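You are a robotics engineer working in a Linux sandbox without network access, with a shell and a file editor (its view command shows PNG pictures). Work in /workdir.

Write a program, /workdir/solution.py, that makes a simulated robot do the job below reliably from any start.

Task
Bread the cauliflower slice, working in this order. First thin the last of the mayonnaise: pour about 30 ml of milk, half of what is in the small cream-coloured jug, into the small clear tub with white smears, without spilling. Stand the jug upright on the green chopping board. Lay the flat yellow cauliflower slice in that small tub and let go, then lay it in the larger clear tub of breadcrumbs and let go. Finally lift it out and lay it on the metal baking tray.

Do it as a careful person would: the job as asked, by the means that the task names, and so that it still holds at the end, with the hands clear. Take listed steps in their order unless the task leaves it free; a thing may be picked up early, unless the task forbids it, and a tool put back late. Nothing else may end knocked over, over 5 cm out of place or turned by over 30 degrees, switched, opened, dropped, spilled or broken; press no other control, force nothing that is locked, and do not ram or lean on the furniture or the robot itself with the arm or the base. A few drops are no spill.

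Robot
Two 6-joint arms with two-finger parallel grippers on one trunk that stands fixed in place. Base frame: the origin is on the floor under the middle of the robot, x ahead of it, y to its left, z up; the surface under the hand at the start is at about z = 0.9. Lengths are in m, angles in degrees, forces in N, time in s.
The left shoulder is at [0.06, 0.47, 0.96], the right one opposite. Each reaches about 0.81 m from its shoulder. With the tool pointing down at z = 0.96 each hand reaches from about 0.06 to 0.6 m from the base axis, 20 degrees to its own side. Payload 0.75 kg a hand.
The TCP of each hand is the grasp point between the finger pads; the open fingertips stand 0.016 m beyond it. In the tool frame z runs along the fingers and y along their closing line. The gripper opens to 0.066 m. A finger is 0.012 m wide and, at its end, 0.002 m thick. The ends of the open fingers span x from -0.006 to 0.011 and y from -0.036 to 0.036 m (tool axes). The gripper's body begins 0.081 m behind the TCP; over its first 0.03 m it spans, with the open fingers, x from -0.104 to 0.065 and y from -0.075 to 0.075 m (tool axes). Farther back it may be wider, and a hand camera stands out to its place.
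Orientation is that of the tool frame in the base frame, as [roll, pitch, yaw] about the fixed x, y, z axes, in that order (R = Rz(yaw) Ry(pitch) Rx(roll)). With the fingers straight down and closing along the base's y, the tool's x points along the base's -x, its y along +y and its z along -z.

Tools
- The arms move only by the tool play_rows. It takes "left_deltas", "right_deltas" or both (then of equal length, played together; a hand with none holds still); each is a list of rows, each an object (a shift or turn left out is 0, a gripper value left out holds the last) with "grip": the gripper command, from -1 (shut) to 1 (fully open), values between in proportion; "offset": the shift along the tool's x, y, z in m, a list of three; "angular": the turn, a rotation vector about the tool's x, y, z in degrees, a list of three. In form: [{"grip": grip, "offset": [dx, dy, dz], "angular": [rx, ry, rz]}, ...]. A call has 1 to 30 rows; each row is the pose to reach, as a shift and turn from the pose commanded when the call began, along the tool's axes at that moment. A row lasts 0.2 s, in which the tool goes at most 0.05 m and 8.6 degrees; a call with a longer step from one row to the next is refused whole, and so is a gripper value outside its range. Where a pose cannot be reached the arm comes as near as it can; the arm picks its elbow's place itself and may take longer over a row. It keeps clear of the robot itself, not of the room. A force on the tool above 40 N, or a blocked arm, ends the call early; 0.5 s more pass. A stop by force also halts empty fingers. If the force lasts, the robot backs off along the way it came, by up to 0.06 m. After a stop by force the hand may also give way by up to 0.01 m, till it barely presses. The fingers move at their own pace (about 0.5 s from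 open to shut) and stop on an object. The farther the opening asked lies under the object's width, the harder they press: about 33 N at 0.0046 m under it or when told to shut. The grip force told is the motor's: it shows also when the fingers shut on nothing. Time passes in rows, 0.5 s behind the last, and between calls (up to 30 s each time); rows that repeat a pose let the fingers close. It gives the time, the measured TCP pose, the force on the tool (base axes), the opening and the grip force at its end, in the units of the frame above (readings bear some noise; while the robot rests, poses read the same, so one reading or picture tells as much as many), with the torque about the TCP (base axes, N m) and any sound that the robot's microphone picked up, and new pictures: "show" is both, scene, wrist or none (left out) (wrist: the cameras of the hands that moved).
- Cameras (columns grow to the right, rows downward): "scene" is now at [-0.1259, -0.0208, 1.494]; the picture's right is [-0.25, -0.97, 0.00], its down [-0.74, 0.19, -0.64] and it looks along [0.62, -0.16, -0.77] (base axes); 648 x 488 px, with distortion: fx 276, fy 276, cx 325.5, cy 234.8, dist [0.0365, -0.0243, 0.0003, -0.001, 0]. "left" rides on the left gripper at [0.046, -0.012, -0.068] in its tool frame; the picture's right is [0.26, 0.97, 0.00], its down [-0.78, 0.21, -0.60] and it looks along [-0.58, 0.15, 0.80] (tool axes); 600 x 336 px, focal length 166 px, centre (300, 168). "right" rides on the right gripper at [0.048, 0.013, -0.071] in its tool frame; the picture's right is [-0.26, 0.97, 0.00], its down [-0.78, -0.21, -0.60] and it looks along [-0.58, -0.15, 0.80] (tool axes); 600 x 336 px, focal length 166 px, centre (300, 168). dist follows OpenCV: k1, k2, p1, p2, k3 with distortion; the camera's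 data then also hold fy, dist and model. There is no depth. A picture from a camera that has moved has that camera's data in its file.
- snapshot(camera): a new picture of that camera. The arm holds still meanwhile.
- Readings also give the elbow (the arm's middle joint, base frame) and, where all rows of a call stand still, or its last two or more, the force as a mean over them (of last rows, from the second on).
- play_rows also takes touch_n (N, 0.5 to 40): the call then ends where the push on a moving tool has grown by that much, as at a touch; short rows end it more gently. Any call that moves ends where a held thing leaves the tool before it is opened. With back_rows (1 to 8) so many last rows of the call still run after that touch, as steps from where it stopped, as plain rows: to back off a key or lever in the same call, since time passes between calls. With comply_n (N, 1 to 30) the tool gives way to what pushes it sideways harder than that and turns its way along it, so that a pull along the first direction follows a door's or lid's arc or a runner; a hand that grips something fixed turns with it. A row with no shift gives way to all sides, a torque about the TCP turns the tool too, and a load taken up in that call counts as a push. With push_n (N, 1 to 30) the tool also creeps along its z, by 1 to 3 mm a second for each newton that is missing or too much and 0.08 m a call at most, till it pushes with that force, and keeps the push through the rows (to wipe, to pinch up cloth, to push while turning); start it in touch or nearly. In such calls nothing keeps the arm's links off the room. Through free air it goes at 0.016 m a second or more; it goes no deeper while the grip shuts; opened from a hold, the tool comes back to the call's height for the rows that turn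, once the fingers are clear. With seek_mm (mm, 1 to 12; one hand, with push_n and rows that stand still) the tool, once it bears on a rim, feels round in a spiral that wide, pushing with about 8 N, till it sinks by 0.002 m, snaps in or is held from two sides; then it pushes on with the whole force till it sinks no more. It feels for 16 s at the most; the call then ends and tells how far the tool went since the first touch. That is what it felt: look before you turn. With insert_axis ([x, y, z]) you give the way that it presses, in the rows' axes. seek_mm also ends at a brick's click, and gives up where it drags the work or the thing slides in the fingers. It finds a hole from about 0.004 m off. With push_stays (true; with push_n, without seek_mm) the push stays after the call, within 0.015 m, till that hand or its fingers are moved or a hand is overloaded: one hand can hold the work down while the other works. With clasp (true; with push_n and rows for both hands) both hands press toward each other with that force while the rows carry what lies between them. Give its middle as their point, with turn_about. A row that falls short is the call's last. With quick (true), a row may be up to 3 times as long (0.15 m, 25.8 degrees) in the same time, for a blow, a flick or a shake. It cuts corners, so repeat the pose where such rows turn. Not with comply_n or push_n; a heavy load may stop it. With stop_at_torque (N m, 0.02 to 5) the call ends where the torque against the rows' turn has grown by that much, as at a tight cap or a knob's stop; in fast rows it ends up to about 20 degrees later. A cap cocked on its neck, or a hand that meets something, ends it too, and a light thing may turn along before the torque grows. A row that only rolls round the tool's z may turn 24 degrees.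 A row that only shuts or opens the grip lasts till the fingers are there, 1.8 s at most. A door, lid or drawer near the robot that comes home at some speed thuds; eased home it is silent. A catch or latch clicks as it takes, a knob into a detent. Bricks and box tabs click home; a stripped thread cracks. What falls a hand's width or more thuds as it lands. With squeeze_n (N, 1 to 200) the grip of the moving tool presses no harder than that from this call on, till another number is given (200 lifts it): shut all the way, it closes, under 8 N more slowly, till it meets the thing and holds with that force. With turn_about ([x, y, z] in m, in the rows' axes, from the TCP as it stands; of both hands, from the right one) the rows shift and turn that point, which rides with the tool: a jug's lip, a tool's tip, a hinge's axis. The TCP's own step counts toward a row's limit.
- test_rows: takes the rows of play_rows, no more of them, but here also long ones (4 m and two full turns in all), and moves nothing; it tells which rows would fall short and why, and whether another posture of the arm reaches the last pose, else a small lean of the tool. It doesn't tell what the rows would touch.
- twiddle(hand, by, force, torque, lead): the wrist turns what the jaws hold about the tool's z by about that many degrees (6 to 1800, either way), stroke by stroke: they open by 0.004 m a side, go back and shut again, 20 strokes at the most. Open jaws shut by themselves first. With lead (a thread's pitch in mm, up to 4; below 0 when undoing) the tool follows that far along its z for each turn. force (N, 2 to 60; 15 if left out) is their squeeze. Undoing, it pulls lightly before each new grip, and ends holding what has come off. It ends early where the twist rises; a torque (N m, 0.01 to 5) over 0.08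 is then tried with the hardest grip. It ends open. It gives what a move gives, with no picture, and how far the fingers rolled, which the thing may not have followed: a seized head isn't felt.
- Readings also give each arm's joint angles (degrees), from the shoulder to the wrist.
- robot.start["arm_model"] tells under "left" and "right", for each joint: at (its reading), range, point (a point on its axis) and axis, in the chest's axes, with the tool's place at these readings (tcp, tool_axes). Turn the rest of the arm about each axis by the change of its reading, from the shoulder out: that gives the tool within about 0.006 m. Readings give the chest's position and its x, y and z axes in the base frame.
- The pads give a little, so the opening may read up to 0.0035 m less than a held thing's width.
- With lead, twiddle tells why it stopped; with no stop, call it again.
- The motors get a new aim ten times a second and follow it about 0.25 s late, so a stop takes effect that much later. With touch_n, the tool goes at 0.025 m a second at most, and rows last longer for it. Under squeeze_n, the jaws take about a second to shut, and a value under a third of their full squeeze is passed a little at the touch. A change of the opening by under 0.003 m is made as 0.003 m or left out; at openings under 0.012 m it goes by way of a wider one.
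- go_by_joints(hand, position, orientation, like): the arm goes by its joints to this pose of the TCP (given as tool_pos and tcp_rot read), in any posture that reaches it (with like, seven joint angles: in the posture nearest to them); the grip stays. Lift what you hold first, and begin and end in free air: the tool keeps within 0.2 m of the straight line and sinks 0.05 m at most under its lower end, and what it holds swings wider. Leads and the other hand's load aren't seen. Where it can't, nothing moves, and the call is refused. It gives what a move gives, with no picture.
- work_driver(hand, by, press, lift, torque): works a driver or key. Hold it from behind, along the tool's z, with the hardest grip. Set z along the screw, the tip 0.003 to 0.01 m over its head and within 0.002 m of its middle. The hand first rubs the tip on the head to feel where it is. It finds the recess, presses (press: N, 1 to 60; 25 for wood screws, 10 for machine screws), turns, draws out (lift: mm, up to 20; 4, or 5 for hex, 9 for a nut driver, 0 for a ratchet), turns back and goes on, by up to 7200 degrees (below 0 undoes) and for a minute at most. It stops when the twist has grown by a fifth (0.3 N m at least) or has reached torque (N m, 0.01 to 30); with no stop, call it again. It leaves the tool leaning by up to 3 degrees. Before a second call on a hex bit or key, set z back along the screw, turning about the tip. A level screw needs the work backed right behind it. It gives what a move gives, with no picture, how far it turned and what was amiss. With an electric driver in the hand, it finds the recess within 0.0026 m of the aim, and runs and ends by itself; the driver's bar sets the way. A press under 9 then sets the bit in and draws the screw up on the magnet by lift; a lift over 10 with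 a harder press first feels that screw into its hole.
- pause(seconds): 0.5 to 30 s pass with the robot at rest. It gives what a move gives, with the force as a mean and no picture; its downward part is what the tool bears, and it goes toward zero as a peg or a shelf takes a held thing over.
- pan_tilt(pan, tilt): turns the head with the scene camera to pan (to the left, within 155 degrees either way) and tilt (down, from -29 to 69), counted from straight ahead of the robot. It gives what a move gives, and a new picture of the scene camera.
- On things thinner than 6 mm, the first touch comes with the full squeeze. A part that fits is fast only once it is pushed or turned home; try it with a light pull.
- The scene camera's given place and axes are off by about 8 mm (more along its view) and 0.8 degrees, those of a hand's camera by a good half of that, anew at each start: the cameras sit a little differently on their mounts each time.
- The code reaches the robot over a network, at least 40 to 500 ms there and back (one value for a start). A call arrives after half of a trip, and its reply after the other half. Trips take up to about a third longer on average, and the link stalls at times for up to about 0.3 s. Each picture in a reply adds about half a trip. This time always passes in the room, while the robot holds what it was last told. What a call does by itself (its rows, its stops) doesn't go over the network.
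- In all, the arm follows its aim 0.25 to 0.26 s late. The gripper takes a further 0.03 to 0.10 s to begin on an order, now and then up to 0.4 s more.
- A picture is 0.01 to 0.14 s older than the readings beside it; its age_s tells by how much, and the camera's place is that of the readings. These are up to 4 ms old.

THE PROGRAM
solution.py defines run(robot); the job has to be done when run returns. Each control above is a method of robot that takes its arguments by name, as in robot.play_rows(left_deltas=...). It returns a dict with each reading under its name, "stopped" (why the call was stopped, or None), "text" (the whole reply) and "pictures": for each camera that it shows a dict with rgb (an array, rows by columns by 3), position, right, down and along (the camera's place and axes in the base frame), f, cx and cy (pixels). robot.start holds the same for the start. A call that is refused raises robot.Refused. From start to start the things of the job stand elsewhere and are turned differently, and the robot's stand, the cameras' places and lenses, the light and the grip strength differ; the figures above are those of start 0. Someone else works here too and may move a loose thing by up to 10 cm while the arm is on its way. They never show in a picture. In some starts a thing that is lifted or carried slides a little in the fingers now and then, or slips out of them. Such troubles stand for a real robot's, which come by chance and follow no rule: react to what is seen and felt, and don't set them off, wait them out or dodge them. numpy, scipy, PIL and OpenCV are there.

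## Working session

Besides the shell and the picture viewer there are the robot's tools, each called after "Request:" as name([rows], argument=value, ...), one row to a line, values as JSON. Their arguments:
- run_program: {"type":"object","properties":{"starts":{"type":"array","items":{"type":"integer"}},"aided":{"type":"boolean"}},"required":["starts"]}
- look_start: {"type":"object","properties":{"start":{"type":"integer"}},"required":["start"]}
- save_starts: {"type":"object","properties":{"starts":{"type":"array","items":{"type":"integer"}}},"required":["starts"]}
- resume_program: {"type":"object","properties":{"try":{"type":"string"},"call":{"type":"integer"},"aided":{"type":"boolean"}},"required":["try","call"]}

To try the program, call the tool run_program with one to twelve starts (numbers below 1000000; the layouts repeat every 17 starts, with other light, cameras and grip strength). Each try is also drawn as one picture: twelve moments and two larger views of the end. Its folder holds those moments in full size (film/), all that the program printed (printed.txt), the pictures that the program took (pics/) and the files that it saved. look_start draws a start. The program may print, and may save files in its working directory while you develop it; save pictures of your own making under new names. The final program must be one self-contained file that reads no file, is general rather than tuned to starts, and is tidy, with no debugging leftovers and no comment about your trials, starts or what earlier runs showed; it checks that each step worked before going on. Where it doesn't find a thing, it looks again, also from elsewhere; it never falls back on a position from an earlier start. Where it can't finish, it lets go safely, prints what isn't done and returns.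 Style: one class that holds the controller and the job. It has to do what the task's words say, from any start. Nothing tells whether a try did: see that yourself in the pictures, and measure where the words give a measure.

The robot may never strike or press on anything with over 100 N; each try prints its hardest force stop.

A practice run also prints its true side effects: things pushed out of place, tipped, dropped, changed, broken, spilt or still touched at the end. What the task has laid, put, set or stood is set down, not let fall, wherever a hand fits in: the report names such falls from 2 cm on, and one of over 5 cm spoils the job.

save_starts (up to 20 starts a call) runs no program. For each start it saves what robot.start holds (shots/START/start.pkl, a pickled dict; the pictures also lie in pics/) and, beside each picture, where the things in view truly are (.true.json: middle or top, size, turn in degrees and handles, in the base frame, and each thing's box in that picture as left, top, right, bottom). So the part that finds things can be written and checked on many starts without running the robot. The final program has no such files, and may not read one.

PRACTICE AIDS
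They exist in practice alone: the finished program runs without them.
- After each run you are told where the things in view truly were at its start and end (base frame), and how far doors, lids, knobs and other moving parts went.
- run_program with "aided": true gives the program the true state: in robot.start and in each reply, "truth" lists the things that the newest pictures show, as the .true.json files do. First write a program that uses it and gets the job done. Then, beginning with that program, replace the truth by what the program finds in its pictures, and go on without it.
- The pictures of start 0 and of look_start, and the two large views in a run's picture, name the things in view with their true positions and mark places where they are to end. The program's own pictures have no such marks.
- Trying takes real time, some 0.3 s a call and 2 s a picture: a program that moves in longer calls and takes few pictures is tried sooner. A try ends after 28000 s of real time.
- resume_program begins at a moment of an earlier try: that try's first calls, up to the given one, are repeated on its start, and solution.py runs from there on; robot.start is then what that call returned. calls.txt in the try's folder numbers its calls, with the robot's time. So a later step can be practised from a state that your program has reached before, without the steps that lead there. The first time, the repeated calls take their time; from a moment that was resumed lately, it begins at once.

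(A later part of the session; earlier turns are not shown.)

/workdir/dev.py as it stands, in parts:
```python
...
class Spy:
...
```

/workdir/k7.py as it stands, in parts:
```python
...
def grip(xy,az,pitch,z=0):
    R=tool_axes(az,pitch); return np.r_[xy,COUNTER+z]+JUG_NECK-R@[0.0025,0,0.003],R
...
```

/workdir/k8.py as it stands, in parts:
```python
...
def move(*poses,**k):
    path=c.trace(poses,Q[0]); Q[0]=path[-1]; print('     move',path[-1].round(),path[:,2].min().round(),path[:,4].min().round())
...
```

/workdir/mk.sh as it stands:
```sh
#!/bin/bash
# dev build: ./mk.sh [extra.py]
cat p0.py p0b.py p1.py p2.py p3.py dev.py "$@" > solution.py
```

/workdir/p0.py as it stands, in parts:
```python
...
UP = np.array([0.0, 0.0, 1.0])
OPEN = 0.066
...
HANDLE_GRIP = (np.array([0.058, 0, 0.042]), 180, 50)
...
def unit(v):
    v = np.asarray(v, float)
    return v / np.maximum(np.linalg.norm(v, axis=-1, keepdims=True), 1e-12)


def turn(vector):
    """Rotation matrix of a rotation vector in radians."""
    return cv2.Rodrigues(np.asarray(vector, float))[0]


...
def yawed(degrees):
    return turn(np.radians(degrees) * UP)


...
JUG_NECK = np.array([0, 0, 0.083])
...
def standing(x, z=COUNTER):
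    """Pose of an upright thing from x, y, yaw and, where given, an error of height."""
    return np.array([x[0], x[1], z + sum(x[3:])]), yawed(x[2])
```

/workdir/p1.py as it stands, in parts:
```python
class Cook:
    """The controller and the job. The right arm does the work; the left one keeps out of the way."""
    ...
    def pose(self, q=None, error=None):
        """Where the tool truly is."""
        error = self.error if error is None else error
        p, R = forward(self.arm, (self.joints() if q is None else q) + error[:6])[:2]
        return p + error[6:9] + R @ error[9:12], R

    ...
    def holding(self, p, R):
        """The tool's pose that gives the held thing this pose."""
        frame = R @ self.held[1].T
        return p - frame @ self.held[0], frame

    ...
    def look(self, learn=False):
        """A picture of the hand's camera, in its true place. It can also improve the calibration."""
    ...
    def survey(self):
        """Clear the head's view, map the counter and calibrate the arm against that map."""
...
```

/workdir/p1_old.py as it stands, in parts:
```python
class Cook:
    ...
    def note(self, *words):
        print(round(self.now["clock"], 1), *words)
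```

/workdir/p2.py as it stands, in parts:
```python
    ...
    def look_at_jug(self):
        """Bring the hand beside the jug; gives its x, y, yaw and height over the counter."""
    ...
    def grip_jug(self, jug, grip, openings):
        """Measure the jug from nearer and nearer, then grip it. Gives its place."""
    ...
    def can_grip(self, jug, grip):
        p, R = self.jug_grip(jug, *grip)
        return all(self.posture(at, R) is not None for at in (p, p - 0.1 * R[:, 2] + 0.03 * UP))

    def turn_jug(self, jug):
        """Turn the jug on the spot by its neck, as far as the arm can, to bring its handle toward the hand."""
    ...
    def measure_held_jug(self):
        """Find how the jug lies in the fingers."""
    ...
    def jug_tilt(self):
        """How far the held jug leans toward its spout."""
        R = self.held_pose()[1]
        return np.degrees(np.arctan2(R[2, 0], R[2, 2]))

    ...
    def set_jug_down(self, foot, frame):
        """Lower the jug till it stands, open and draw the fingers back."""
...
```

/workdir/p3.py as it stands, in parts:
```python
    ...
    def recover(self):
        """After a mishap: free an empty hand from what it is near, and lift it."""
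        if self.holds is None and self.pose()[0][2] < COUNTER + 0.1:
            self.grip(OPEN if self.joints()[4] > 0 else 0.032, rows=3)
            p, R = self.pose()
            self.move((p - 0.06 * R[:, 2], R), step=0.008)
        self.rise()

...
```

```bash
cd /workdir && cat p2.py
```

```text
    # ------------------------------------------------------------ the jug

    def jug_grip(self, jug, spot, side, pitch):
        """Tool pose for a grip on a spot of the jug. Side 0 comes from the spout, side 180 from the handle."""
        foot, frame = standing(jug)
        R = tool_axes(jug[2] + side, pitch)
        return foot + frame @ spot - R @ [0.0025, 0, 0.003], R

    def posture(self, p, R):
        """Joint angles for a pose with the wrist bent down and the elbow not stretched, or None."""
        radial = heading(p - self.shoulder)
        aside = np.clip(wrap(heading(R[:, 2]) - radial), -60, 60)
        q = self.solve(p, R, np.array([radial, 30, 70, 1.3 * aside, 50, -1.6 * aside]))
        return q if q is not None and q[2] > 22 and q[4] > 8 else None

    def look_at_jug(self):
        """Bring the hand beside the jug; gives its x, y, yaw and height over the counter."""
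        jug = self.find("jug")
        self.rise()
        for aside, azimuth in ((-0.03, 80), (-0.1, 70), (-0.16, 55)):
            q = self.posture(np.r_[jug[:2] + [aside, -0.13], COUNTER + 0.2], tool_axes(azimuth, 60))
            if q is not None:
                self.swing(q)
                wrist = self.look(learn=True)
                seen = self.see("jug", [self.scene(), wrist], around(jug, 0.18))
                if seen is not None:
                    return np.r_[seen[:2], wrap(seen[2]), self.floor_under(seen) - COUNTER]
        raise RuntimeError("the jug is not where it was")

    def grip_jug(self, jug, grip, openings):
        """Measure the jug from nearer and nearer, then grip it. Gives its place."""
        p, R = self.jug_grip(jug, *grip)
        self.swing(self.posture(p - 0.1 * R[:, 2] + 0.03 * UP, R))
        for back, spread in ((0.1, [0.012, 0.012, 4, 0.003]), (0.07, [0.005, 0.005, 2, 0.003])):
            self.move((p - back * R[:, 2], R), step=0.012)
            jug, fit = fit_jug([self.look()], standing, jug, np.array(spread))
            self.note("jug", jug.round(4), round(fit, 2))
            if fit < 0.55:
                raise RuntimeError("the jug is not where it was")
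            p, R = self.jug_grip(jug, *grip)
        self.move((p - 0.043 * R[:, 2], R), step=0.008, within=0.0015)
        self.move((p, R), step=0.006, within=0.0015)
        self.note("at", ((self.pose()[0] - p) @ R * 1000).round(1), self.joints().round())
        opening = self.grip(0, rows=4, squeeze_n=200)
        self.note("grip", opening, self.now["right_grip_force"])
        if not openings[0] < opening < openings[1]:
            raise RuntimeError("the fingers missed the jug")
        self.places["jug"] = jug[:3]
        self.take("jug", *standing(jug))
        return jug

    def can_grip(self, jug, grip):
        p, R = self.jug_grip(jug, *grip)
        return all(self.posture(at, R) is not None for at in (p, p - 0.1 * R[:, 2] + 0.03 * UP))

    def turn_jug(self, jug):
        """Turn the jug on the spot by its neck, as far as the arm can, to bring its handle toward the hand."""
        radial = heading(jug[:2] - self.shoulder[:2])
        pitch = np.interp(np.linalg.norm(jug[:2] - self.shoulder[:2]), (0.55, 0.62, 0.72), (44, 34, 22))
        azimuths = [a for a in radial + np.arange(-80, 81, 2)
                    if self.can_grip(np.r_[jug[:2], a], (JUG_NECK, 0, pitch))]
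        wanted, options = wrap(radial - 140 - jug[2]), []
        for side in (40, 20, 0, -20, -40, 155, 180, 205):
            first = radial + wrap(jug[2] + side - radial)
            if azimuths and azimuths[0] <= first <= azimuths[-1]:
                options.append((np.clip(first + wanted, azimuths[0], azimuths[-1]) - first, side))
        if not options:
            raise RuntimeError("the jug is out of the arm's reach")
        change, side = max(options, key=lambda option: abs(option[0]))
        jug = self.grip_jug(jug, (JUG_NECK, side, pitch), (0.05, 0.065))
        self.note("turn", side, change, pitch)
        self.move(*[self.holding(*standing(jug + [0, 0, angle, 0.015])) for angle in np.linspace(0, change, 7)],
                  step=0.005, angle=2)
        jug[2] += change
        self.set_jug_down(*standing(jug))
        return jug

    def take_jug(self):
        """Lift the jug by its handle."""
        self.grip(OPEN)
        jug = self.look_at_jug()
        for _ in range(3):
            if not self.can_grip(jug, HANDLE_GRIP):
                jug = self.turn_jug(jug)
        self.grip_jug(jug, HANDLE_GRIP, (0.008, 0.024))
        p, R = self.pose()
        self.move((p + 0.02 * UP, R), (p + 0.075 * UP + 0.03 * unit((self.shoulder - p) * [1, 1, 0]), R), step=0.008)

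    def measure_held_jug(self):
        """Find how the jug lies in the fingers."""
        p, R = self.held_pose()
        axes = yawed(POUR_SIDE)

        def pose_of(x):
            frame = R @ turn(axes @ np.radians(x[3:]))
            return p + R @ (JUG_NECK + axes @ x[:3]) - frame @ JUG_NECK, frame

        cams = [self.look(), self.scene()]
        for wider in (1, 2, 4):
            x, fit = fit_jug(cams, pose_of, np.zeros(6), wider * np.array([0.003, 0.0015, 0.004, 1.5, 4, 3]),
                             (16, 8, 4, 3))
            self.note("held", np.round(x[:3] * 1000, 1), np.round(x[3:], 1), round(fit, 2))
            if fit > 0.5:
                break
        return cams[1]

    def pouring(self, tub, tilt):
        """Tool pose with the jug tilted, its lip over the tub and its body just above the rim."""
        R = yawed(POUR_YAW) @ turn([0, -np.radians(tilt), 0])
        lowest = (np.c_[-JUG_RADII, 0 * JUG_RADII, JUG_HEIGHTS] @ R[2]).min()
        p = np.r_[tub[:2], 0] + yawed(POUR_YAW) @ [0.012, 0, 0] - R @ JUG_LIP
        return self.holding(np.r_[p[:2], SMALL_TUB.z + np.interp(tilt, (0, 50), (0.042, 0.022)) - lowest], R)

    def jug_tilt(self):
        """How far the held jug leans toward its spout."""
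        R = self.held_pose()[1]
        return np.degrees(np.arctan2(R[2, 0], R[2, 2]))

    def tilt_jug(self, tub, tilt, **options):
        now = self.jug_tilt()
        tilts = np.linspace(now, tilt, int(abs(tilt - now) / 15) + 2)[1:]
        self.move(*[self.pouring(tub, t) for t in tilts], **options)

    def watch_tub(self, tub):
        """Lightness of the small tub's floor. The tub has to be under the jug's lip still."""
        scene = self.scene()
        place = self.see("small tub", [scene], around(tub, 0.19))
        floor = tub_floor(scene, tub)
        self.note("floor", round(self.jug_tilt(), 1), round(floor.mean(), 3), round(float(np.median(floor)), 2))
        if place is None or np.linalg.norm(place[:2] - tub[:2]) > 0.015:
            raise RuntimeError("the small tub is not where it was")
        return floor.mean()

    def tilt_to_first_drop(self, tub):
        """Tilt the jug little by little until the tub's floor grows lighter; gives the tilt at which it began."""
        tilts, floors = [], []
        for tilt in np.arange(56, 90, TILT_STEP):
            self.move(self.pouring(tub, tilt), angle=0.4)
            tilts.append(self.jug_tilt())
            floors.append(self.watch_tub(tub))
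            rise = floors / np.median(floors[-8:])
            if rise[-1] > 1.04:
                dry = np.flatnonzero(rise < 1.01)[-1]
                return (tilts[dry] + tilts[dry + 1]) / 2
        raise RuntimeError("no milk comes out of the jug")

    def tilt_to_dose(self, tub):
        """The tilt of the first drop tells the fill, and from that follows the tilt that lets the dose out."""
        self.tilt_jug(tub, 50, step=0.01, angle=3, within=0.004)
        self.measure_held_jug()
        self.watch_tub(tub)
        self.tilt_jug(tub, 55, angle=1.5, within=0.004)
        self.first_drop = self.first_drop or self.tilt_to_first_drop(tub)
        fill = np.interp(self.first_drop, TILTS, KEPT)
        last = np.interp(fill - (0.75 * DOSE + 0.25 * fill / 2), KEPT[::-1], TILTS[::-1])
        self.note("first drop", round(self.first_drop, 1), "fill", round(fill), "last", round(last, 1))
        tilt = self.jug_tilt()
        while self.jug_tilt() < last - 0.4 and tilt < last + 3:
            tilt += min(TILT_STEP, last - self.jug_tilt())
            self.move(self.pouring(tub, tilt), angle=0.4)
            self.watch_tub(tub)
        self.now = self.robot.pause(seconds=3)
        self.note("end tilt", round(self.jug_tilt(), 1))

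    def pour_milk(self):
        if self.holds != "jug":
            self.take_jug()
        self.measure_held_jug()
        tub = self.find("small tub")
        self.move(self.pouring(tub, 0), step=0.012, angle=3)
        try:
            self.tilt_to_dose(tub)
        finally:
            self.tilt_jug(tub, min(self.jug_tilt(), 55), angle=3)
            self.now = self.robot.pause(seconds=1)
            self.tilt_jug(tub, 0, step=0.012, angle=3)
        if np.median(tub_floor(self.scene(), self.find("small tub"))) < 1.45:
            self.first_drop = None
            raise RuntimeError("the milk doesn't cover the tub's floor")

    def jug_stand(self, board):
        """The place on the board that is best for the arm, well inside and away from the slice."""
        options, q = [], self.joints()
        for u in np.linspace(-0.11, 0.11, 12):
            for v in np.linspace(-0.06, 0.06, 7):
                xy = board[:2] + yawed(board[2])[:2, :2] @ [u, v]
                room = min(-outside(BOARD, board, xy), 0.07)
                apart = min(np.linalg.norm(xy - self.places["slice"][:2]), 0.21)
                for turned in (12, 24):
                    place = np.r_[xy, heading(xy - self.shoulder[:2]) + turned - POUR_SIDE]
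                    if np.linalg.norm(xy - self.shoulder[:2]) < 0.82:
                        low = self.solve(*self.holding(*standing(place, BOARD.z + 0.03)), q)
                        if low is not None:
                            options.append((room + 0.6 * apart + 0.002 * min(low[2], 50) - 0.0001 * turned, place))
        for _, place in sorted(options, key=lambda option: -option[0]):
            p, R = self.holding(*standing(place, BOARD.z))
            above = self.holding(*standing(np.r_[place[:2] + 0.03 * unit(self.shoulder[:2] - place[:2]), place[2]],
                                           BOARD.z + 0.06))
            if self.trace([above, (p + 0.03 * UP, R), (p, R), (p - 0.07 * R[:, 2], R)]) is not None:
                return place, above
        raise RuntimeError("the board is out of the arm's reach")

    def carry_jug_to_board(self):
        if self.holds != "jug":
            self.take_jug()
        board = self.find("board")
        self.find("slice")
        place, above = self.jug_stand(board)
        self.note("stand", place.round(3), round(-outside(BOARD, board, place), 3))
        self.move(above, step=0.015, angle=3)
        scene = self.measure_held_jug()
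        board = self.see("board", [scene], around(board, 0.3))
        if board is None or outside(BOARD, board, place) > -0.032:
            raise RuntimeError("the board is not where it was")
        self.set_jug_down(*standing(place, BOARD.z))

    def jug_on_board(self):
        """Swing the arm aside and see whether the jug stands upright and well within the board."""
        self.rise()
        self.swing(np.r_[10, self.joints()[1:]])
        return outside(BOARD, self.find("board"), self.find("jug")) < -0.025

    def stand_jug(self):
        if self.holds == "jug" or not self.jug_on_board():
            self.carry_jug_to_board()
            if not self.jug_on_board():
                raise RuntimeError("the jug doesn't stand on the board")

    def set_jug_down(self, foot, frame):
        """Lower the jug till it stands, open and draw the fingers back."""
        p, R = self.holding(foot, frame)
        self.move((p + 0.015 * UP, R), step=0.008, within=0.003)
        self.move((p - 0.004 * UP, R), step=0.004, free=False)
        self.note("jug down", ((self.pose()[0] - p) * 1000).round(1), self.joints().round())
        self.holds = None
        p = self.pose()[0]
        self.grip(OPEN, rows=3)
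        self.move((p - 0.02 * R[:, 2], R), (p - 0.07 * R[:, 2], R), step=0.006)
        self.move((p - 0.095 * R[:, 2] + 0.025 * UP, R), step=0.012)
```

```bash
cd /workdir && cat p3.py dev.py x13.py
```

```text
    # ------------------------------------------------------------ the slice

    def floor_under(self, place):
        """Height of what a thing at this place lies on."""
        for name, shape, height in (("small tub", SMALL_TUB, 0.004), ("crumb tub", CRUMB_TUB, 0.004),
                                    ("tray", TRAY, 0.004), ("board", BOARD, 0.007)):
            if name in self.places and outside(shape, self.places[name], place) < 0:
                return COUNTER + height
        return COUNTER

    def over_slice(self, place, floor, leans):
        """Tool poses to look at the slice, to come down on it and to pinch its middle."""
        radial = unit(np.r_[place[:2] - self.shoulder[:2], 0])
        azimuth = heading(radial) + wrap(place[2] - heading(radial), 180)
        for least_bend in (35, 24, 16):
            for lean in leans:
                for aslant in (0, 3, 6):
                    R = turn(np.radians(aslant) * np.cross(radial, UP)) @ tool_axes(azimuth, 90 - lean)
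                    p = np.r_[place[:2], floor + 0.008] - R @ PINCH
                    poses = [(p + 0.085 * UP - 0.03 * radial, R), (p + 0.03 * UP, R), (p, R)]
                    q = self.solve(*poses[0], np.r_[heading(radial), DOWNWARD, heading(radial) - azimuth])
                    path = None if q is None else self.trace(poses, q)
                    if path is not None and path[:, 2].min() > least_bend:
                        return q, poses
        raise RuntimeError("the slice is out of the arm's reach")

    def take_slice(self, leans):
        """Look at the slice from above, pinch it gently across its middle and lift it."""
        self.grip(OPEN)
        self.bend_wrist(1)
        place = self.find("slice")
        floor = self.floor_under(place)
        for _ in range(3):
            q, (view, above, pinch) = self.over_slice(place, floor, leans)
            if np.linalg.norm(self.pose()[0] - view[0]) > 0.08 or self.trace([view]) is None:
                self.rise()
                self.swing(self.solve(view[0] + 0.05 * UP - 0.05 * unit((view[0] - self.shoulder) * [1, 1, 0]), view[1], q))
            self.move(view)
            before, place = place, self.see("slice", [self.look(learn=len(self.views) < 8)], around(place, 0.12), z=floor + 0.014)
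            if place is None:
                raise RuntimeError("the slice is not where it was")
            if np.linalg.norm(place[:2] - before[:2]) < 0.02 and abs(wrap(place[2] - before[2], 180)) < 20:
                break
        _, (view, above, pinch) = self.over_slice(place, floor, leans)
        if self.trace([above]) is None or np.linalg.norm(turn_vector(above[1] @ self.pose()[1].T)) > 1:
            self.move(view)
        self.move(above, step=0.012, within=0.002)
        self.move(pinch, step=0.005, free=False)
        off = self.pose()[0] - pinch[0]
        self.note("pinch", (off * 1000).round(1), self.joints().round())
        if off[2] > 0.007:
            raise RuntimeError("a finger came down on the slice")
        self.grip(0, rows=8, squeeze_n=5.5)
        self.note("grip", self.now["right_opening"], self.now["right_grip_force"])
        self.take("slice", np.r_[place[:2], floor], yawed(heading(-pinch[1][:, 0])))
        self.check_hold()
        self.move(above, step=0.005)
        self.move(view, step=0.012)

    def slice_goal(self, name):
        """Where the slice is to lie: along a diagonal of a tub, or on the near part of the tray."""
        place = self.places[name]
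        radial = heading(place[:2] - self.shoulder[:2])
        if name == "tray":
            axes = yawed(place[2])[:2, :2]
            room = np.subtract(TRAY.size, 0.1)
            xy = place[:2] + axes @ np.clip((self.shoulder[:2] - place[:2]) @ axes, -room, room)
            return np.r_[xy, heading(xy - self.shoulder[:2])]
        return np.r_[place[:2], radial + wrap(place[2] + 45 - radial, 90)]

    def lay_slice(self, name):
        """Carry the slice over its goal, look again, lower it till it lies and let go."""
        if self.see(name, [self.scene()]) is None and name not in self.places:
            self.find(name)
        for _ in range(3):
            goal = self.slice_goal(name)
            p, R = self.holding(*standing(goal, COUNTER + 0.004))
            radial = unit((p - self.shoulder) * [1, 1, 0])
            self.carry(p + 0.075 * UP - 0.02 * radial, R)
            cams = [self.scene(), self.look()]
            self.measure_held_slice(cams[1])
            if self.see(name, cams, around(self.places[name], 0.36 if name == "tray" else 0.24)) is None:
                self.find(name)
            elif np.linalg.norm(self.slice_goal(name)[:2] - goal[:2]) < 0.02:
                break
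        else:
            raise RuntimeError(f"the {name} doesn't stay in its place")
        self.set_slice_down(self.slice_goal(name), COUNTER + 0.004)

    def carry(self, p, R):
        """Take the held slice to this pose on a level above the tubs."""
        at, frame = self.pose()
        self.move((np.r_[at[:2], max(at[2], p[2])], frame), (p, R), step=0.02, angle=5)

    def measure_held_slice(self, cam):
        p, R = self.held_pose()
        place, score = see_slice([cam], around(p, 0.09), p[2] + 0.014)
        self.note("held slice", ((place[:2] - p[:2]) @ R[:2, :2] * 1000).round(1), round(wrap(place[2] - heading(R[:, 0]), 180), 1), round(float(score), 2))
        if score > 0.45:
            self.take("slice", np.r_[place[:2], p[2]], yawed(wrap(place[2] - heading(R[:, 0]), 180)) @ R)

    def set_slice_down(self, place, z):
        p, R = self.holding(*standing(place, z))
        self.move((p + 0.045 * UP, R), step=0.012, within=0.002)
        self.move((p - 0.003 * UP, R), step=0.005, free=False)
        off = self.pose()[0] - p
        self.note("lay", (off * 1000).round(1), self.joints().round())
        if off[2] > 0.014:
            raise RuntimeError("the slice doesn't come down")
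        self.holds = None
        self.grip(OPEN, rows=3)
        self.move((p + 0.03 * UP, R), step=0.005)
        self.move((p + 0.085 * UP - 0.03 * unit((p - self.shoulder) * [1, 1, 0]), R), step=0.012)

    def put_slice(self, name, shape):
        """Lay the slice in a tub or on the tray, and see that it lies there."""
        if self.holds != "slice":
            self.take_slice((20, 25) if name == "tray" else (0, 5, 10, 15, 20, 25, 30))
        self.lay_slice(name)
        laid = self.slice_goal(name)
        cams = [self.scene(), self.look()]
        place = self.see("slice", cams[::-1], around(laid, 0.12), z=COUNTER + 0.018)
        self.see(name, cams, around(self.places[name], 0.36 if name == "tray" else 0.24))
        if place is None or outside(shape, self.places[name], place) > -0.05:
            raise RuntimeError(f"the slice doesn't lie where it should at the {name}")

    # ------------------------------------------------------------ the job

    def recover(self):
        """After a mishap: free an empty hand from what it is near, and lift it."""
        if self.holds is None and self.pose()[0][2] < COUNTER + 0.1:
            self.grip(OPEN if self.joints()[4] > 0 else 0.032, rows=3)
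            p, R = self.pose()
            self.move((p - 0.06 * R[:, 2], R), step=0.008)
        self.rise()

    def let_go(self):
        """Put what is held back where it was taken from, and take the arm away."""
        if self.holds:
            place = self.places[self.holds]
            z = self.floor_under(place)
            p, R = self.holding(*standing(place, z))
            self.move((p + 0.07 * UP, R), step=0.012, angle=3)
            (self.set_jug_down if self.holds == "jug" else self.set_slice_down)(place, z)
        self.bend_wrist(1)
        self.rise()
        self.swing(PARKED)

    def attempt(self, step, tries):
        """Do a step, again after each mishap. Gives the last mishap, or None once it has worked."""
        mishap = None
        for _ in range(tries):
            try:
                if mishap:
                    with suppress(RuntimeError):
                        self.recover()
                return step()
            except (RuntimeError, self.robot.Refused) as trouble:
                mishap = trouble
                self.note("MISHAP", trouble)
        return mishap

    def work(self):
        steps = {"look over the counter": self.survey,
                 "pour the milk into the small tub": self.pour_milk,
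                 "stand the jug on the board": self.stand_jug,
                 "lay the slice in the small tub": lambda: self.put_slice("small tub", SMALL_TUB),
                 "lay the slice in the breadcrumbs": lambda: self.put_slice("crumb tub", CRUMB_TUB),
                 "lay the slice on the tray": lambda: self.put_slice("tray", TRAY)}
        for number, step in enumerate(steps.values()):
            self.note("==== STEP", number)
            mishap = self.attempt(step, 5)
            if mishap:
                print(f"Not done, as {mishap}:", "; ".join(list(steps)[number:]))
                break
        mishap = self.attempt(self.let_go, 2)
        if mishap:
            print(f"The hand is not clear, as {mishap}")


def run(robot):
    Cook(robot).work()


# ---- development only
import pickle, time
from PIL import Image
np.set_printoptions(suppress=True,linewidth=200)
LOG=open('log.txt','w')
def _note(self,*w):
    print(round(self.now['clock'],1),*w,file=LOG,flush=True)
    if w[0] in ('STOP','MISHAP','first drop'): print(round(self.now['clock'],1),*w)
    if w[0]=='==== STEP':
        pickle.dump({k:v for k,v in vars(self).items() if k!='robot'},open(f'state{w[1]}.pkl','wb')); print('   calls',CALLS[0],file=LOG)
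Cook.note=_note
CALLS=[0]
class Spy:
    def __init__(s,r): s.r=r; s.start=r.start; s.Refused=r.Refused; s.last={}
    def __getattr__(s,n):
        def f(**k):
            CALLS[0]+=1; out=getattr(s.r,n)(**k)
            for t in out.get('truth') or []:
                if 'centre' in t and t['name'] in ('milk jug','mayonnaise tub','narrow cauliflower slice','crumb tub','chopping board','baking tray'):
                    v=(t['centre'],t['yaw'],t['tilt'],t['foot_top_z'])
                    o=s.last.get(t['name'])
                    if o is None or np.abs(np.subtract(o[0],v[0])).max()>0.0025 or abs(o[1]-v[1])>2 or o[2]!=v[2]: print('      TRUE',t['name'],*v,file=LOG,flush=True); s.last[t['name']]=v
            if out.get('sound') or 'sound' in out.get('text',''): print('      SOUND',[l for l in out['text'].split('\n') if 'sound' in l],file=LOG)
            return out
        return f
def restore(robot,path):
    c=Cook.__new__(Cook); vars(c).update(pickle.load(open(path,'rb'))); c.robot=Spy(robot); c.now={**c.now,**robot.start}; return c
def run(robot):
    Cook(Spy(robot)).work()

def truth(c, name='milk jug'):
    t=[t for t in c.robot.snapshot(camera='scene')['truth'] if t['name']==name]
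    return t and (t[0]['centre'],t[0]['yaw'],t[0]['tilt'])

def run(robot):
    global NECK_DEPTH, POUR_SIDE, JUG_NECK
    c=Cook(Spy(robot)); c.survey(); c.grip(OPEN); jug=c.look_at_jug(); jug=c.turn_jug(jug)
    c.note("==== STEP", 1)
    for pitch,depth,side,z in ((45,0.003,150,0.083),(45,-0.004,150,0.083),(35,-0.004,152,0.085),(55,0.0,150,0.083),(45,-0.004,160,0.086)):
        NECK_DEPTH=depth; POUR_SIDE=side; JUG_NECK=np.array([0,0,z])
        try:
            jug=c.grip_jug(jug,side,pitch); op=c.now['right_opening']
            c.measure_held_jug()
            p,R=c.pose(); f=standing(jug)[0]+0.075*UP+0.04*unit((c.shoulder-p)*[1,1,0])
            def at(t):
                F=yawed(-80)@turn([0,-np.radians(t),0]); return c.holding(f+JUG_NECK-F@JUG_NECK,F)
            c.move((p+0.02*UP,R),at(0),step=0.008,angle=3)
            out=[]
            for t in (30,60):
                c.move(at(t),angle=3); out.append((round(c.jug_tilt(),1),truth(c)[2]))
            c.measure_held_jug()
            c.move(at(0),angle=3); out.append((round(c.jug_tilt(),1),truth(c)[2]))
            c.measure_held_jug()
            print('VAR',pitch,depth,side,z,op,c.now['right_opening'],c.now['right_grip_force'],out); c.note('VAR',pitch,depth,side,z,op,out)
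            jug[2]=-72
            c.set_jug_down(*standing(jug)); c.rise()
        except RuntimeError as e:
            print('VAR',pitch,depth,side,z,e); c.note('MISHAP',e)
            if c.holds: c.set_jug_down(*standing(jug))
            c.recover()
```

```bash
cd /workdir && cat p2_v2.py && diff p0.py p0_v2.py; diff p1.py p1_v2.py; diff p3.py p3_v2.py; cat x11.py; cat k8.py; cat ed.py
```

```text
    # ------------------------------------------------------------ the jug

    def handle_grip(self, jug):
        """Tool pose with one finger through the handle's loop, as square to it as the arm allows."""
        p, R = standing(jug)
        roll = turn([0, np.radians(-12), 0])
        for aslant in range(0, 36, 5):
            frame = R @ roll @ tool_axes(92 - aslant, 25)
            bar = p + R @ ([0.047, 0, 0.0575] + roll @ [0.022, 0, 0]) + 0.003 * frame[:, 2]
            q = self.solve(bar + 0.02 * UP, frame, SIDEWAYS)
            if q is not None and q[2] > 32:
                return bar, frame
        raise RuntimeError("the jug's handle is out of the arm's reach")

    def look_at_jug(self):
        """Bring the hand beside the jug; gives its x, y, yaw and height over the counter."""
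        jug = self.find("jug")
        self.bend_wrist(-1)
        self.rise()
        for aside, azimuth in ((-0.03, 80), (-0.1, 70), (-0.16, 55)):
            view = np.r_[jug[:2] + [aside, -0.13], COUNTER + 0.2]
            posture = self.solve(view, tool_axes(azimuth, 60), SIDEWAYS)
            if posture is not None:
                self.swing(posture)
                wrist = self.look(learn=True)
                seen = self.see("jug", [self.scene(), wrist], around(jug, 0.18))
                if seen is not None:
                    return np.r_[seen[:2], wrap(seen[2]), self.floor_under(seen) - COUNTER]
        raise RuntimeError("the jug is not where it was")

    def take_jug(self):
        """Measure the jug from nearer and nearer, take it by its handle and lift it."""
        self.grip(OPEN)
        jug = self.look_at_jug()
        self.grip(0.032)
        for back, spread in ((0.11, [0.008, 0.008, 5, 0.003]), (0.075, [0.005, 0.005, 2, 0.003])):
            p, R = self.handle_grip(jug)
            self.move((p - back * R[:, 2] + 0.6 * (back - 0.075) * UP, R), step=0.012)
            jug, fit = fit_jug([self.look()], standing, jug, np.array(spread))
            self.note("jug", jug.round(4), round(fit, 2))
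            if fit < 0.58:
                raise RuntimeError("the jug is not where it was")
        p, R = self.handle_grip(jug)
        self.move((p - 0.04 * R[:, 2], R), step=0.008, within=0.0015)
        self.move((p, R), step=0.006, within=0.0015)
        self.grip(0, rows=4, squeeze_n=200)
        self.note("grip", self.now["right_opening"])
        if not LEAST_OPENING["jug"] < self.now["right_opening"] < 0.018:
            raise RuntimeError("the fingers missed the jug's handle")
        self.take("jug", *standing(jug))
        self.move((p + 0.025 * UP, R), step=0.008)
        self.rise(p[2] + 0.07)

    def measure_held_jug(self, sag=0.0, spread=1.0):
        """Find how the jug lies in the fingers."""
        p, R = self.held_pose()
        bar = np.array([0.071, 0, 0.063])

        def pose_of(x):
            frame = R @ turn(np.radians(x[3:]))
            return p + R @ (bar + x[:3]) - frame @ bar, frame

        cams = [self.look(), self.scene()]
        for wider in (1, 2, 4):
            x, fit = fit_jug(cams, pose_of, np.array([0, 0, 0, 0, -sag, 0]),
                             wider * spread * np.array([0.004, 0.004, 0.004, 5, 10, 6]), (16, 8, 4, 3))
            self.note("held", np.round(x[:3] * 1000, 1), np.round(x[3:], 1), round(fit, 2))
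            if fit > 0.58:
                self.take("jug", *pose_of(x))
                return cams[1]
        raise RuntimeError("it is unclear how the jug lies in the fingers")

    def pouring(self, tub, tilt):
        """Tool pose with the jug tilted, its lip over the tub and its body just above the rim."""
        R = yawed(POUR_YAW) @ turn([0, -np.radians(tilt), 0])
        lowest = (np.c_[-JUG_RADII, 0 * JUG_RADII, JUG_HEIGHTS] @ R[2]).min()
        p = np.r_[tub[:2], 0] + yawed(POUR_YAW) @ [0.012, 0, 0] - R @ JUG_LIP
        return self.holding(np.r_[p[:2], SMALL_TUB.z + np.interp(tilt, (0, 50), (0.042, 0.022)) - lowest], R)

    def jug_tilt(self):
        """How far the held jug leans toward its spout."""
        R = self.held_pose()[1]
        return np.degrees(np.arctan2(R[2, 0], R[2, 2]))

    def tilt_jug(self, tub, tilt, **options):
        now = self.jug_tilt()
        tilts = np.linspace(now, tilt, int(abs(tilt - now) / 15) + 2)[1:]
        self.move(*[self.pouring(tub, t) for t in tilts], **options)

    def watch_tub(self, tub):
        """Lightness of the small tub's floor. The tub has to be under the jug's lip still."""
        scene = self.scene()
        place = self.see("small tub", [scene], around(tub, 0.19))
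        floor = tub_floor(scene, tub)
        self.note("floor", round(self.jug_tilt(), 1), round(floor.mean(), 3), round(float(np.median(floor)), 2))
        if place is None or np.linalg.norm(place[:2] - tub[:2]) > 0.015:
            raise RuntimeError("the small tub is not where it was")
        return floor.mean()

    def tilt_to_first_drop(self, tub):
        """Tilt the jug little by little until the tub's floor grows lighter; gives the tilt at which it began."""
        tilts, floors = [], []
        for tilt in np.arange(56, 90, TILT_STEP):
            self.move(self.pouring(tub, tilt), angle=0.4)
            tilts.append(self.jug_tilt())
            floors.append(self.watch_tub(tub))
            rise = floors / np.median(floors[-8:])
            if rise[-1] > 1.04:
                dry = np.flatnonzero(rise < 1.01)[-1]
                return (tilts[dry] + tilts[dry + 1]) / 2
        raise RuntimeError("no milk comes out of the jug")

    def tilt_to_dose(self, tub):
        """The tilt of the first drop tells the fill, and from that follows the tilt that lets the dose out."""
        self.tilt_jug(tub, 50, step=0.01, angle=3, within=0.004)
        self.measure_held_jug(spread=0.5)
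        self.watch_tub(tub)
        self.tilt_jug(tub, 55, angle=1.5, within=0.004)
        self.first_drop = self.first_drop or self.tilt_to_first_drop(tub)
        fill = np.interp(self.first_drop, TILTS, KEPT)
        last = np.interp(fill - (0.75 * DOSE + 0.25 * fill / 2), KEPT[::-1], TILTS[::-1])
        self.note("first drop", round(self.first_drop, 1), "fill", round(fill), "last", round(last, 1))
        tilt = self.jug_tilt()
        while self.jug_tilt() < last - 0.4 and tilt < last + 3:
            tilt += min(TILT_STEP, last - self.jug_tilt())
            self.move(self.pouring(tub, tilt), angle=0.4)
            self.watch_tub(tub)
        self.now = self.robot.pause(seconds=3)
        self.note("end tilt", round(self.jug_tilt(), 1))

    def pour_milk(self):
        if self.holds != "jug":
            self.take_jug()
        self.measure_held_jug(sag=4)
        tub = self.find("small tub")
        self.move(self.pouring(tub, 0), step=0.012, angle=3)
        try:
            self.tilt_to_dose(tub)
        finally:
            self.tilt_jug(tub, min(self.jug_tilt(), 55), angle=3)
            self.now = self.robot.pause(seconds=1)
            self.tilt_jug(tub, 0, step=0.012, angle=3)
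        if np.median(tub_floor(self.scene(), self.find("small tub"))) < 1.45:
            self.first_drop = None
            raise RuntimeError("the milk doesn't cover the tub's floor")

    def jug_stand(self, board):
        """The place on the board that is best for the arm, well inside and away from the slice."""
        options, q = [], self.joints()
        for u in np.linspace(-0.11, 0.11, 12):
            for v in np.linspace(-0.06, 0.06, 7):
                xy = board[:2] + yawed(board[2])[:2, :2] @ [u, v]
                room = min(-outside(BOARD, board, xy), 0.07)
                apart = min(np.linalg.norm(xy - self.places["slice"][:2]), 0.21)
                for turned in (12, 24, 36):
                    place = np.r_[xy, heading(xy - self.shoulder[:2]) + turned - 92]
                    if np.linalg.norm(xy - self.shoulder[:2]) < 0.82:
                        low = self.solve(*self.holding(*standing(place, BOARD.z + 0.03)), q)
                        if low is not None:
                            options.append((room + 0.6 * apart + 0.002 * min(low[2], 50) - 0.0001 * turned, place))
        for _, place in sorted(options, key=lambda option: -option[0]):
            p, R = self.holding(*standing(place, BOARD.z))
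            above = self.holding(*standing(np.r_[place[:2] + 0.03 * unit(self.shoulder[:2] - place[:2]), place[2]],
                                           BOARD.z + 0.06))
            if self.trace([above, (p + 0.03 * UP, R), (p, R), (p - 0.07 * R[:, 2], R)]) is not None:
                return place, above
        raise RuntimeError("the board is out of the arm's reach")

    def carry_jug_to_board(self):
        if self.holds != "jug":
            self.take_jug()
        board = self.find("board")
        self.find("slice")
        place, above = self.jug_stand(board)
        self.note("stand", place.round(3), round(-outside(BOARD, board, place), 3))
        self.move(above, step=0.015, angle=3)
        scene = self.measure_held_jug(spread=0.5)
        board = self.see("board", [scene], around(board, 0.3))
        if board is None or outside(BOARD, board, place) > -0.032:
            raise RuntimeError("the board is not where it was")
        self.set_jug_down(place, BOARD.z)

    def jug_on_board(self):
        """Swing the arm aside and see whether the jug stands upright and well within the board."""
        self.rise()
        self.swing(np.r_[10, self.joints()[1:]])
        return outside(BOARD, self.find("board"), self.find("jug")) < -0.025

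    def stand_jug(self):
        if self.holds == "jug" or not self.jug_on_board():
            self.carry_jug_to_board()
            if not self.jug_on_board():
                raise RuntimeError("the jug doesn't stand on the board")

    def set_jug_down(self, place, z):
        """Lower the jug till it stands, open and draw the finger out of the handle."""
        p, R = self.holding(*standing(place, z))
        self.move((p + 0.025 * UP, R), step=0.008, within=0.003)
        self.move((p - 0.005 * UP, R), step=0.004, free=False)
        self.note("jug down", ((self.pose()[0] - p) * 1000).round(1), self.joints().round())
        self.holds = None
        p = self.pose()[0]
        self.grip(0.032, rows=3)
        self.move((p - 0.02 * R[:, 2], R), (p - 0.075 * R[:, 2], R), step=0.006)
17c17
< OPENINGS = {"jug": (0.006, 0.063), "slice": (0.042, 0.064)}
---
> LEAST_OPENING = {"jug": 0.004, "slice": 0.042}
20a21
> SIDEWAYS = np.array([20, 10, 75, -140, -70, 115.0])
23,25c24
< POUR_SIDE = 180
< HANDLE_GRIP = (np.array([0.058, 0, 0.042]), 180, 50)
< POUR_YAW = -80
---
> POUR_YAW = -15
255d253
< JUG_NECK = np.array([0, 0, 0.083])
330,331c328
<             eye = (cam.p - p) @ R
<             clear &= ~against_body(eye, points) & (np.linalg.norm(points - eye, axis=1) > 0.045)
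---
>             clear &= ~against_body((cam.p - p) @ R, points)
89c89
<             self.check_hold("left the tool" in str(stopped))
---
>             self.check_hold(self.holds == "slice" and "left the tool" in str(stopped))
192c192
<         if self.holds and (slipped or self.now["right_opening"] < OPENINGS[self.holds][0]):
---
>         if slipped or self.holds and self.now["right_opening"] < LEAST_OPENING[self.holds]:

def neck_grip(c, jug, skew=0, pitch=25):
    R = tool_axes(jug[2] + 180 + skew, pitch)
    return standing(jug)[0] + 0.083 * UP - R @ [0.0025, 0, 0.002], R

def truth(c, name='milk jug'):
    t=[t for t in c.robot.snapshot(camera='scene')['truth'] if t['name']==name]
    return t and (t[0]['centre'],t[0]['yaw'],t[0]['tilt'])

def run(robot):
    c=Cook(Spy(robot)); c.survey(); c.grip(OPEN); jug=c.look_at_jug(); c.grip(0.032)
    for back, spread in ((0.11, [0.008, 0.008, 5, 0.003]), (0.075, [0.005, 0.005, 2, 0.003])):
        p, R = c.handle_grip(jug)
        c.move((p - back * R[:, 2] + 0.6 * (back - 0.075) * UP, R), step=0.012)
        jug, fit = fit_jug([c.look()], standing, jug, np.array(spread))
        c.note("jug", jug.round(4), round(fit, 2))
    p, R = c.handle_grip(jug)
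    c.move((p - 0.04 * R[:, 2], R), step=0.008, within=0.0015)
    c.move((p, R), step=0.006, within=0.0015)
    c.grip(0, rows=4, squeeze_n=200); c.note("grip", c.now["right_opening"])
    c.take("jug", *standing(jug))
    Y=-105
    c.move(*[c.holding(*standing(np.r_[jug[:2],y,jug[3]+0.015])) for y in np.linspace(jug[2],Y,9)],step=0.005,angle=1.5)
    c.note('turned',c.joints().round(),truth(c)); c.look()
    jug[2]=Y
    p,R=c.holding(*standing(jug))
    c.move((p,R),step=0.004,free=False); c.holds=None
    p=c.pose()[0]
    c.grip(0.032, rows=3)
    c.move((p - 0.02 * R[:, 2], R), (p - 0.075 * R[:, 2], R), step=0.006)
    c.note('released',truth(c))
    c.bend_wrist(1); c.grip(OPEN)
    p,R=neck_grip(c,jug)
    c.swing(c.solve(p-0.11*R[:,2]+0.07*UP,R,np.array([20,10,75,60,60,-100.])))
    c.note("==== STEP", 1)
    for k in range(8):
        for back, spread in ((0.11, [0.008, 0.008, 5, 0.003]), (0.075, [0.005, 0.005, 2, 0.003]))[k>0:]:
            p, R = neck_grip(c,jug)
            c.move((p - back * R[:, 2] + 0.6 * (back - 0.075) * UP, R), step=0.012)
            jug, fit = fit_jug([c.look()], standing, jug, np.array(spread))
            c.note("jug", jug.round(4), round(fit, 2))
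        p, R = neck_grip(c,jug)
        c.move((p - 0.045 * R[:, 2], R), step=0.008, within=0.0015)
        c.move((p, R), step=0.006, within=0.0015)
        c.note('at',((c.pose()[0]-p)@R*1000).round(1),c.joints().round(),truth(c) if k==0 else '')
        if k==0: c.look()
        c.grip(0, rows=4, squeeze_n=200); c.note("grip", c.now["right_opening"],c.now["right_grip_force"])
        done=c.follow(c.trace([(p+0.075*UP,R)],None,0.008),True)
        t=truth(c)
        print('LIFT',k,done,c.now['right_opening'],t); c.note('LIFT',k,done,c.now['right_opening'],t)
        if k==0 or not done: c.look()
        if not done or c.now['right_opening']<0.05:
            c.grip(OPEN,rows=3)
            if t and t[2]>10: return
            c.move((p - 0.11 * R[:, 2] + 0.04 * UP, R), step=0.012)
            jug, fit = fit_jug([c.look()], standing, jug, np.array([0.015,0.015,15,0.003]))
            continue
        c.move((p+0.02*UP,R),step=0.012)
        c.move((p-0.003*UP,R),step=0.005,free=False)
        c.grip(OPEN,rows=3)
from ld import *
from lay import layout
np.set_printoptions(suppress=True,linewidth=200,precision=3)
c=Cook.__new__(Cook); vars(c).update(pickle.load(open('runs/021_start43/state1.pkl','rb'))); c.error=c.error*0
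Q=[None]
def grip_jug(jug,grip,op):
    p,R=c.jug_grip(jug,*grip); q=c.posture(p-0.1*R[:,2]+0.03*UP,R); path=c.trace([(p-0.1*R[:,2],R),(p,R)],q); Q[0]=path[-1]
    c.joints=lambda:Q[0]; c.take('jug',*standing(jug)); print('  grip',grip[1:],q.round(),path[-1].round(),path[:,4].min().round()); return jug
def move(*poses,**k):
    path=c.trace(poses,Q[0]); Q[0]=path[-1]; print('     move',path[-1].round(),path[:,2].min().round(),path[:,4].min().round())
c.grip_jug=grip_jug; c.move=move; c.set_jug_down=lambda *a:None; c.grip=lambda *a,**k:None
for n in (0,1,2,5,6,8):
    L=layout(n); jug=np.r_[L['jug'][:2]-[0.02,0],0,0]; print(n)
    c.look_at_jug=lambda:jug
    c.take_jug(); print('  yaw',jug[2])
    move(*[c.pouring(L['tub'],t) for t in (0,15,30,45,60,75,88)])
def sub(f,a,b):
    s=open(f).read(); assert s.count(a)==1,(f,a,s.count(a)); open(f,'w').write(s.replace(a,b))
def between(f,a,b,new):
    s=open(f).read(); assert s.count(a)==1 and s.count(b)>=1,(f,a,b); i=s.index(a); j=s.index(b,i); open(f,'w').write(s[:i]+new+s[j:])
```

```bash
cd /workdir && cat > x14.py <<'EOF'

def truth(c, name='milk jug'):
    t=[t for t in c.robot.snapshot(camera='scene')['truth'] if t['name']==name]
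    return t and (t[0]['centre'],t[0]['yaw'],t[0]['tilt'])

def run(robot):
    c=Cook(Spy(robot)); c.survey(); c.grip(OPEN); jug=c.look_at_jug()
    for _ in range(3):
        if not c.can_grip(jug, HANDLE_GRIP):
            jug = c.turn_jug(jug)
    c.note("==== STEP", 1)
    for k in range(7):
        try:
            jug=c.grip_jug(jug,HANDLE_GRIP,(0.008,0.024)); op=c.now['right_opening']
            if k==0: c.look()
            p,R=c.pose(); f=standing(jug)[0]+0.075*UP+0.03*unit((c.shoulder-p)*[1,1,0])
            def at(t):
                F=yawed(jug[2])@turn([0,-np.radians(t),0]); return c.holding(f+JUG_NECK-F@JUG_NECK,F)
            c.move((p+0.02*UP,R),at(0),step=0.008,angle=3)
            out=[(round(c.jug_tilt(),1),truth(c)[2])]
            if k<2:
                c.measure_held_jug()
                for t in (25,50):
                    c.move(at(t),angle=3); out.append((round(c.jug_tilt(),1),truth(c)[2]))
                c.measure_held_jug()
                c.move(at(0),angle=3); out.append((round(c.jug_tilt(),1),truth(c)[2]))
            print('VAR',k,op,c.now['right_opening'],c.now['right_grip_force'],out); c.note('VAR',k,op,out)
            c.set_jug_down(*standing(jug))
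        except RuntimeError as e:
            t=truth(c)
            print('VAR',k,e,t); c.note('MISHAP',e); c.look()
            if c.holds: c.set_jug_down(*standing(jug))
            c.recover()
            t=truth(c)
            if t and t[2]>10: return
            jug=c.look_at_jug()
EOF
./mk.sh x14.py && python -c "import solution" && echo ok
```

```text
ok
```

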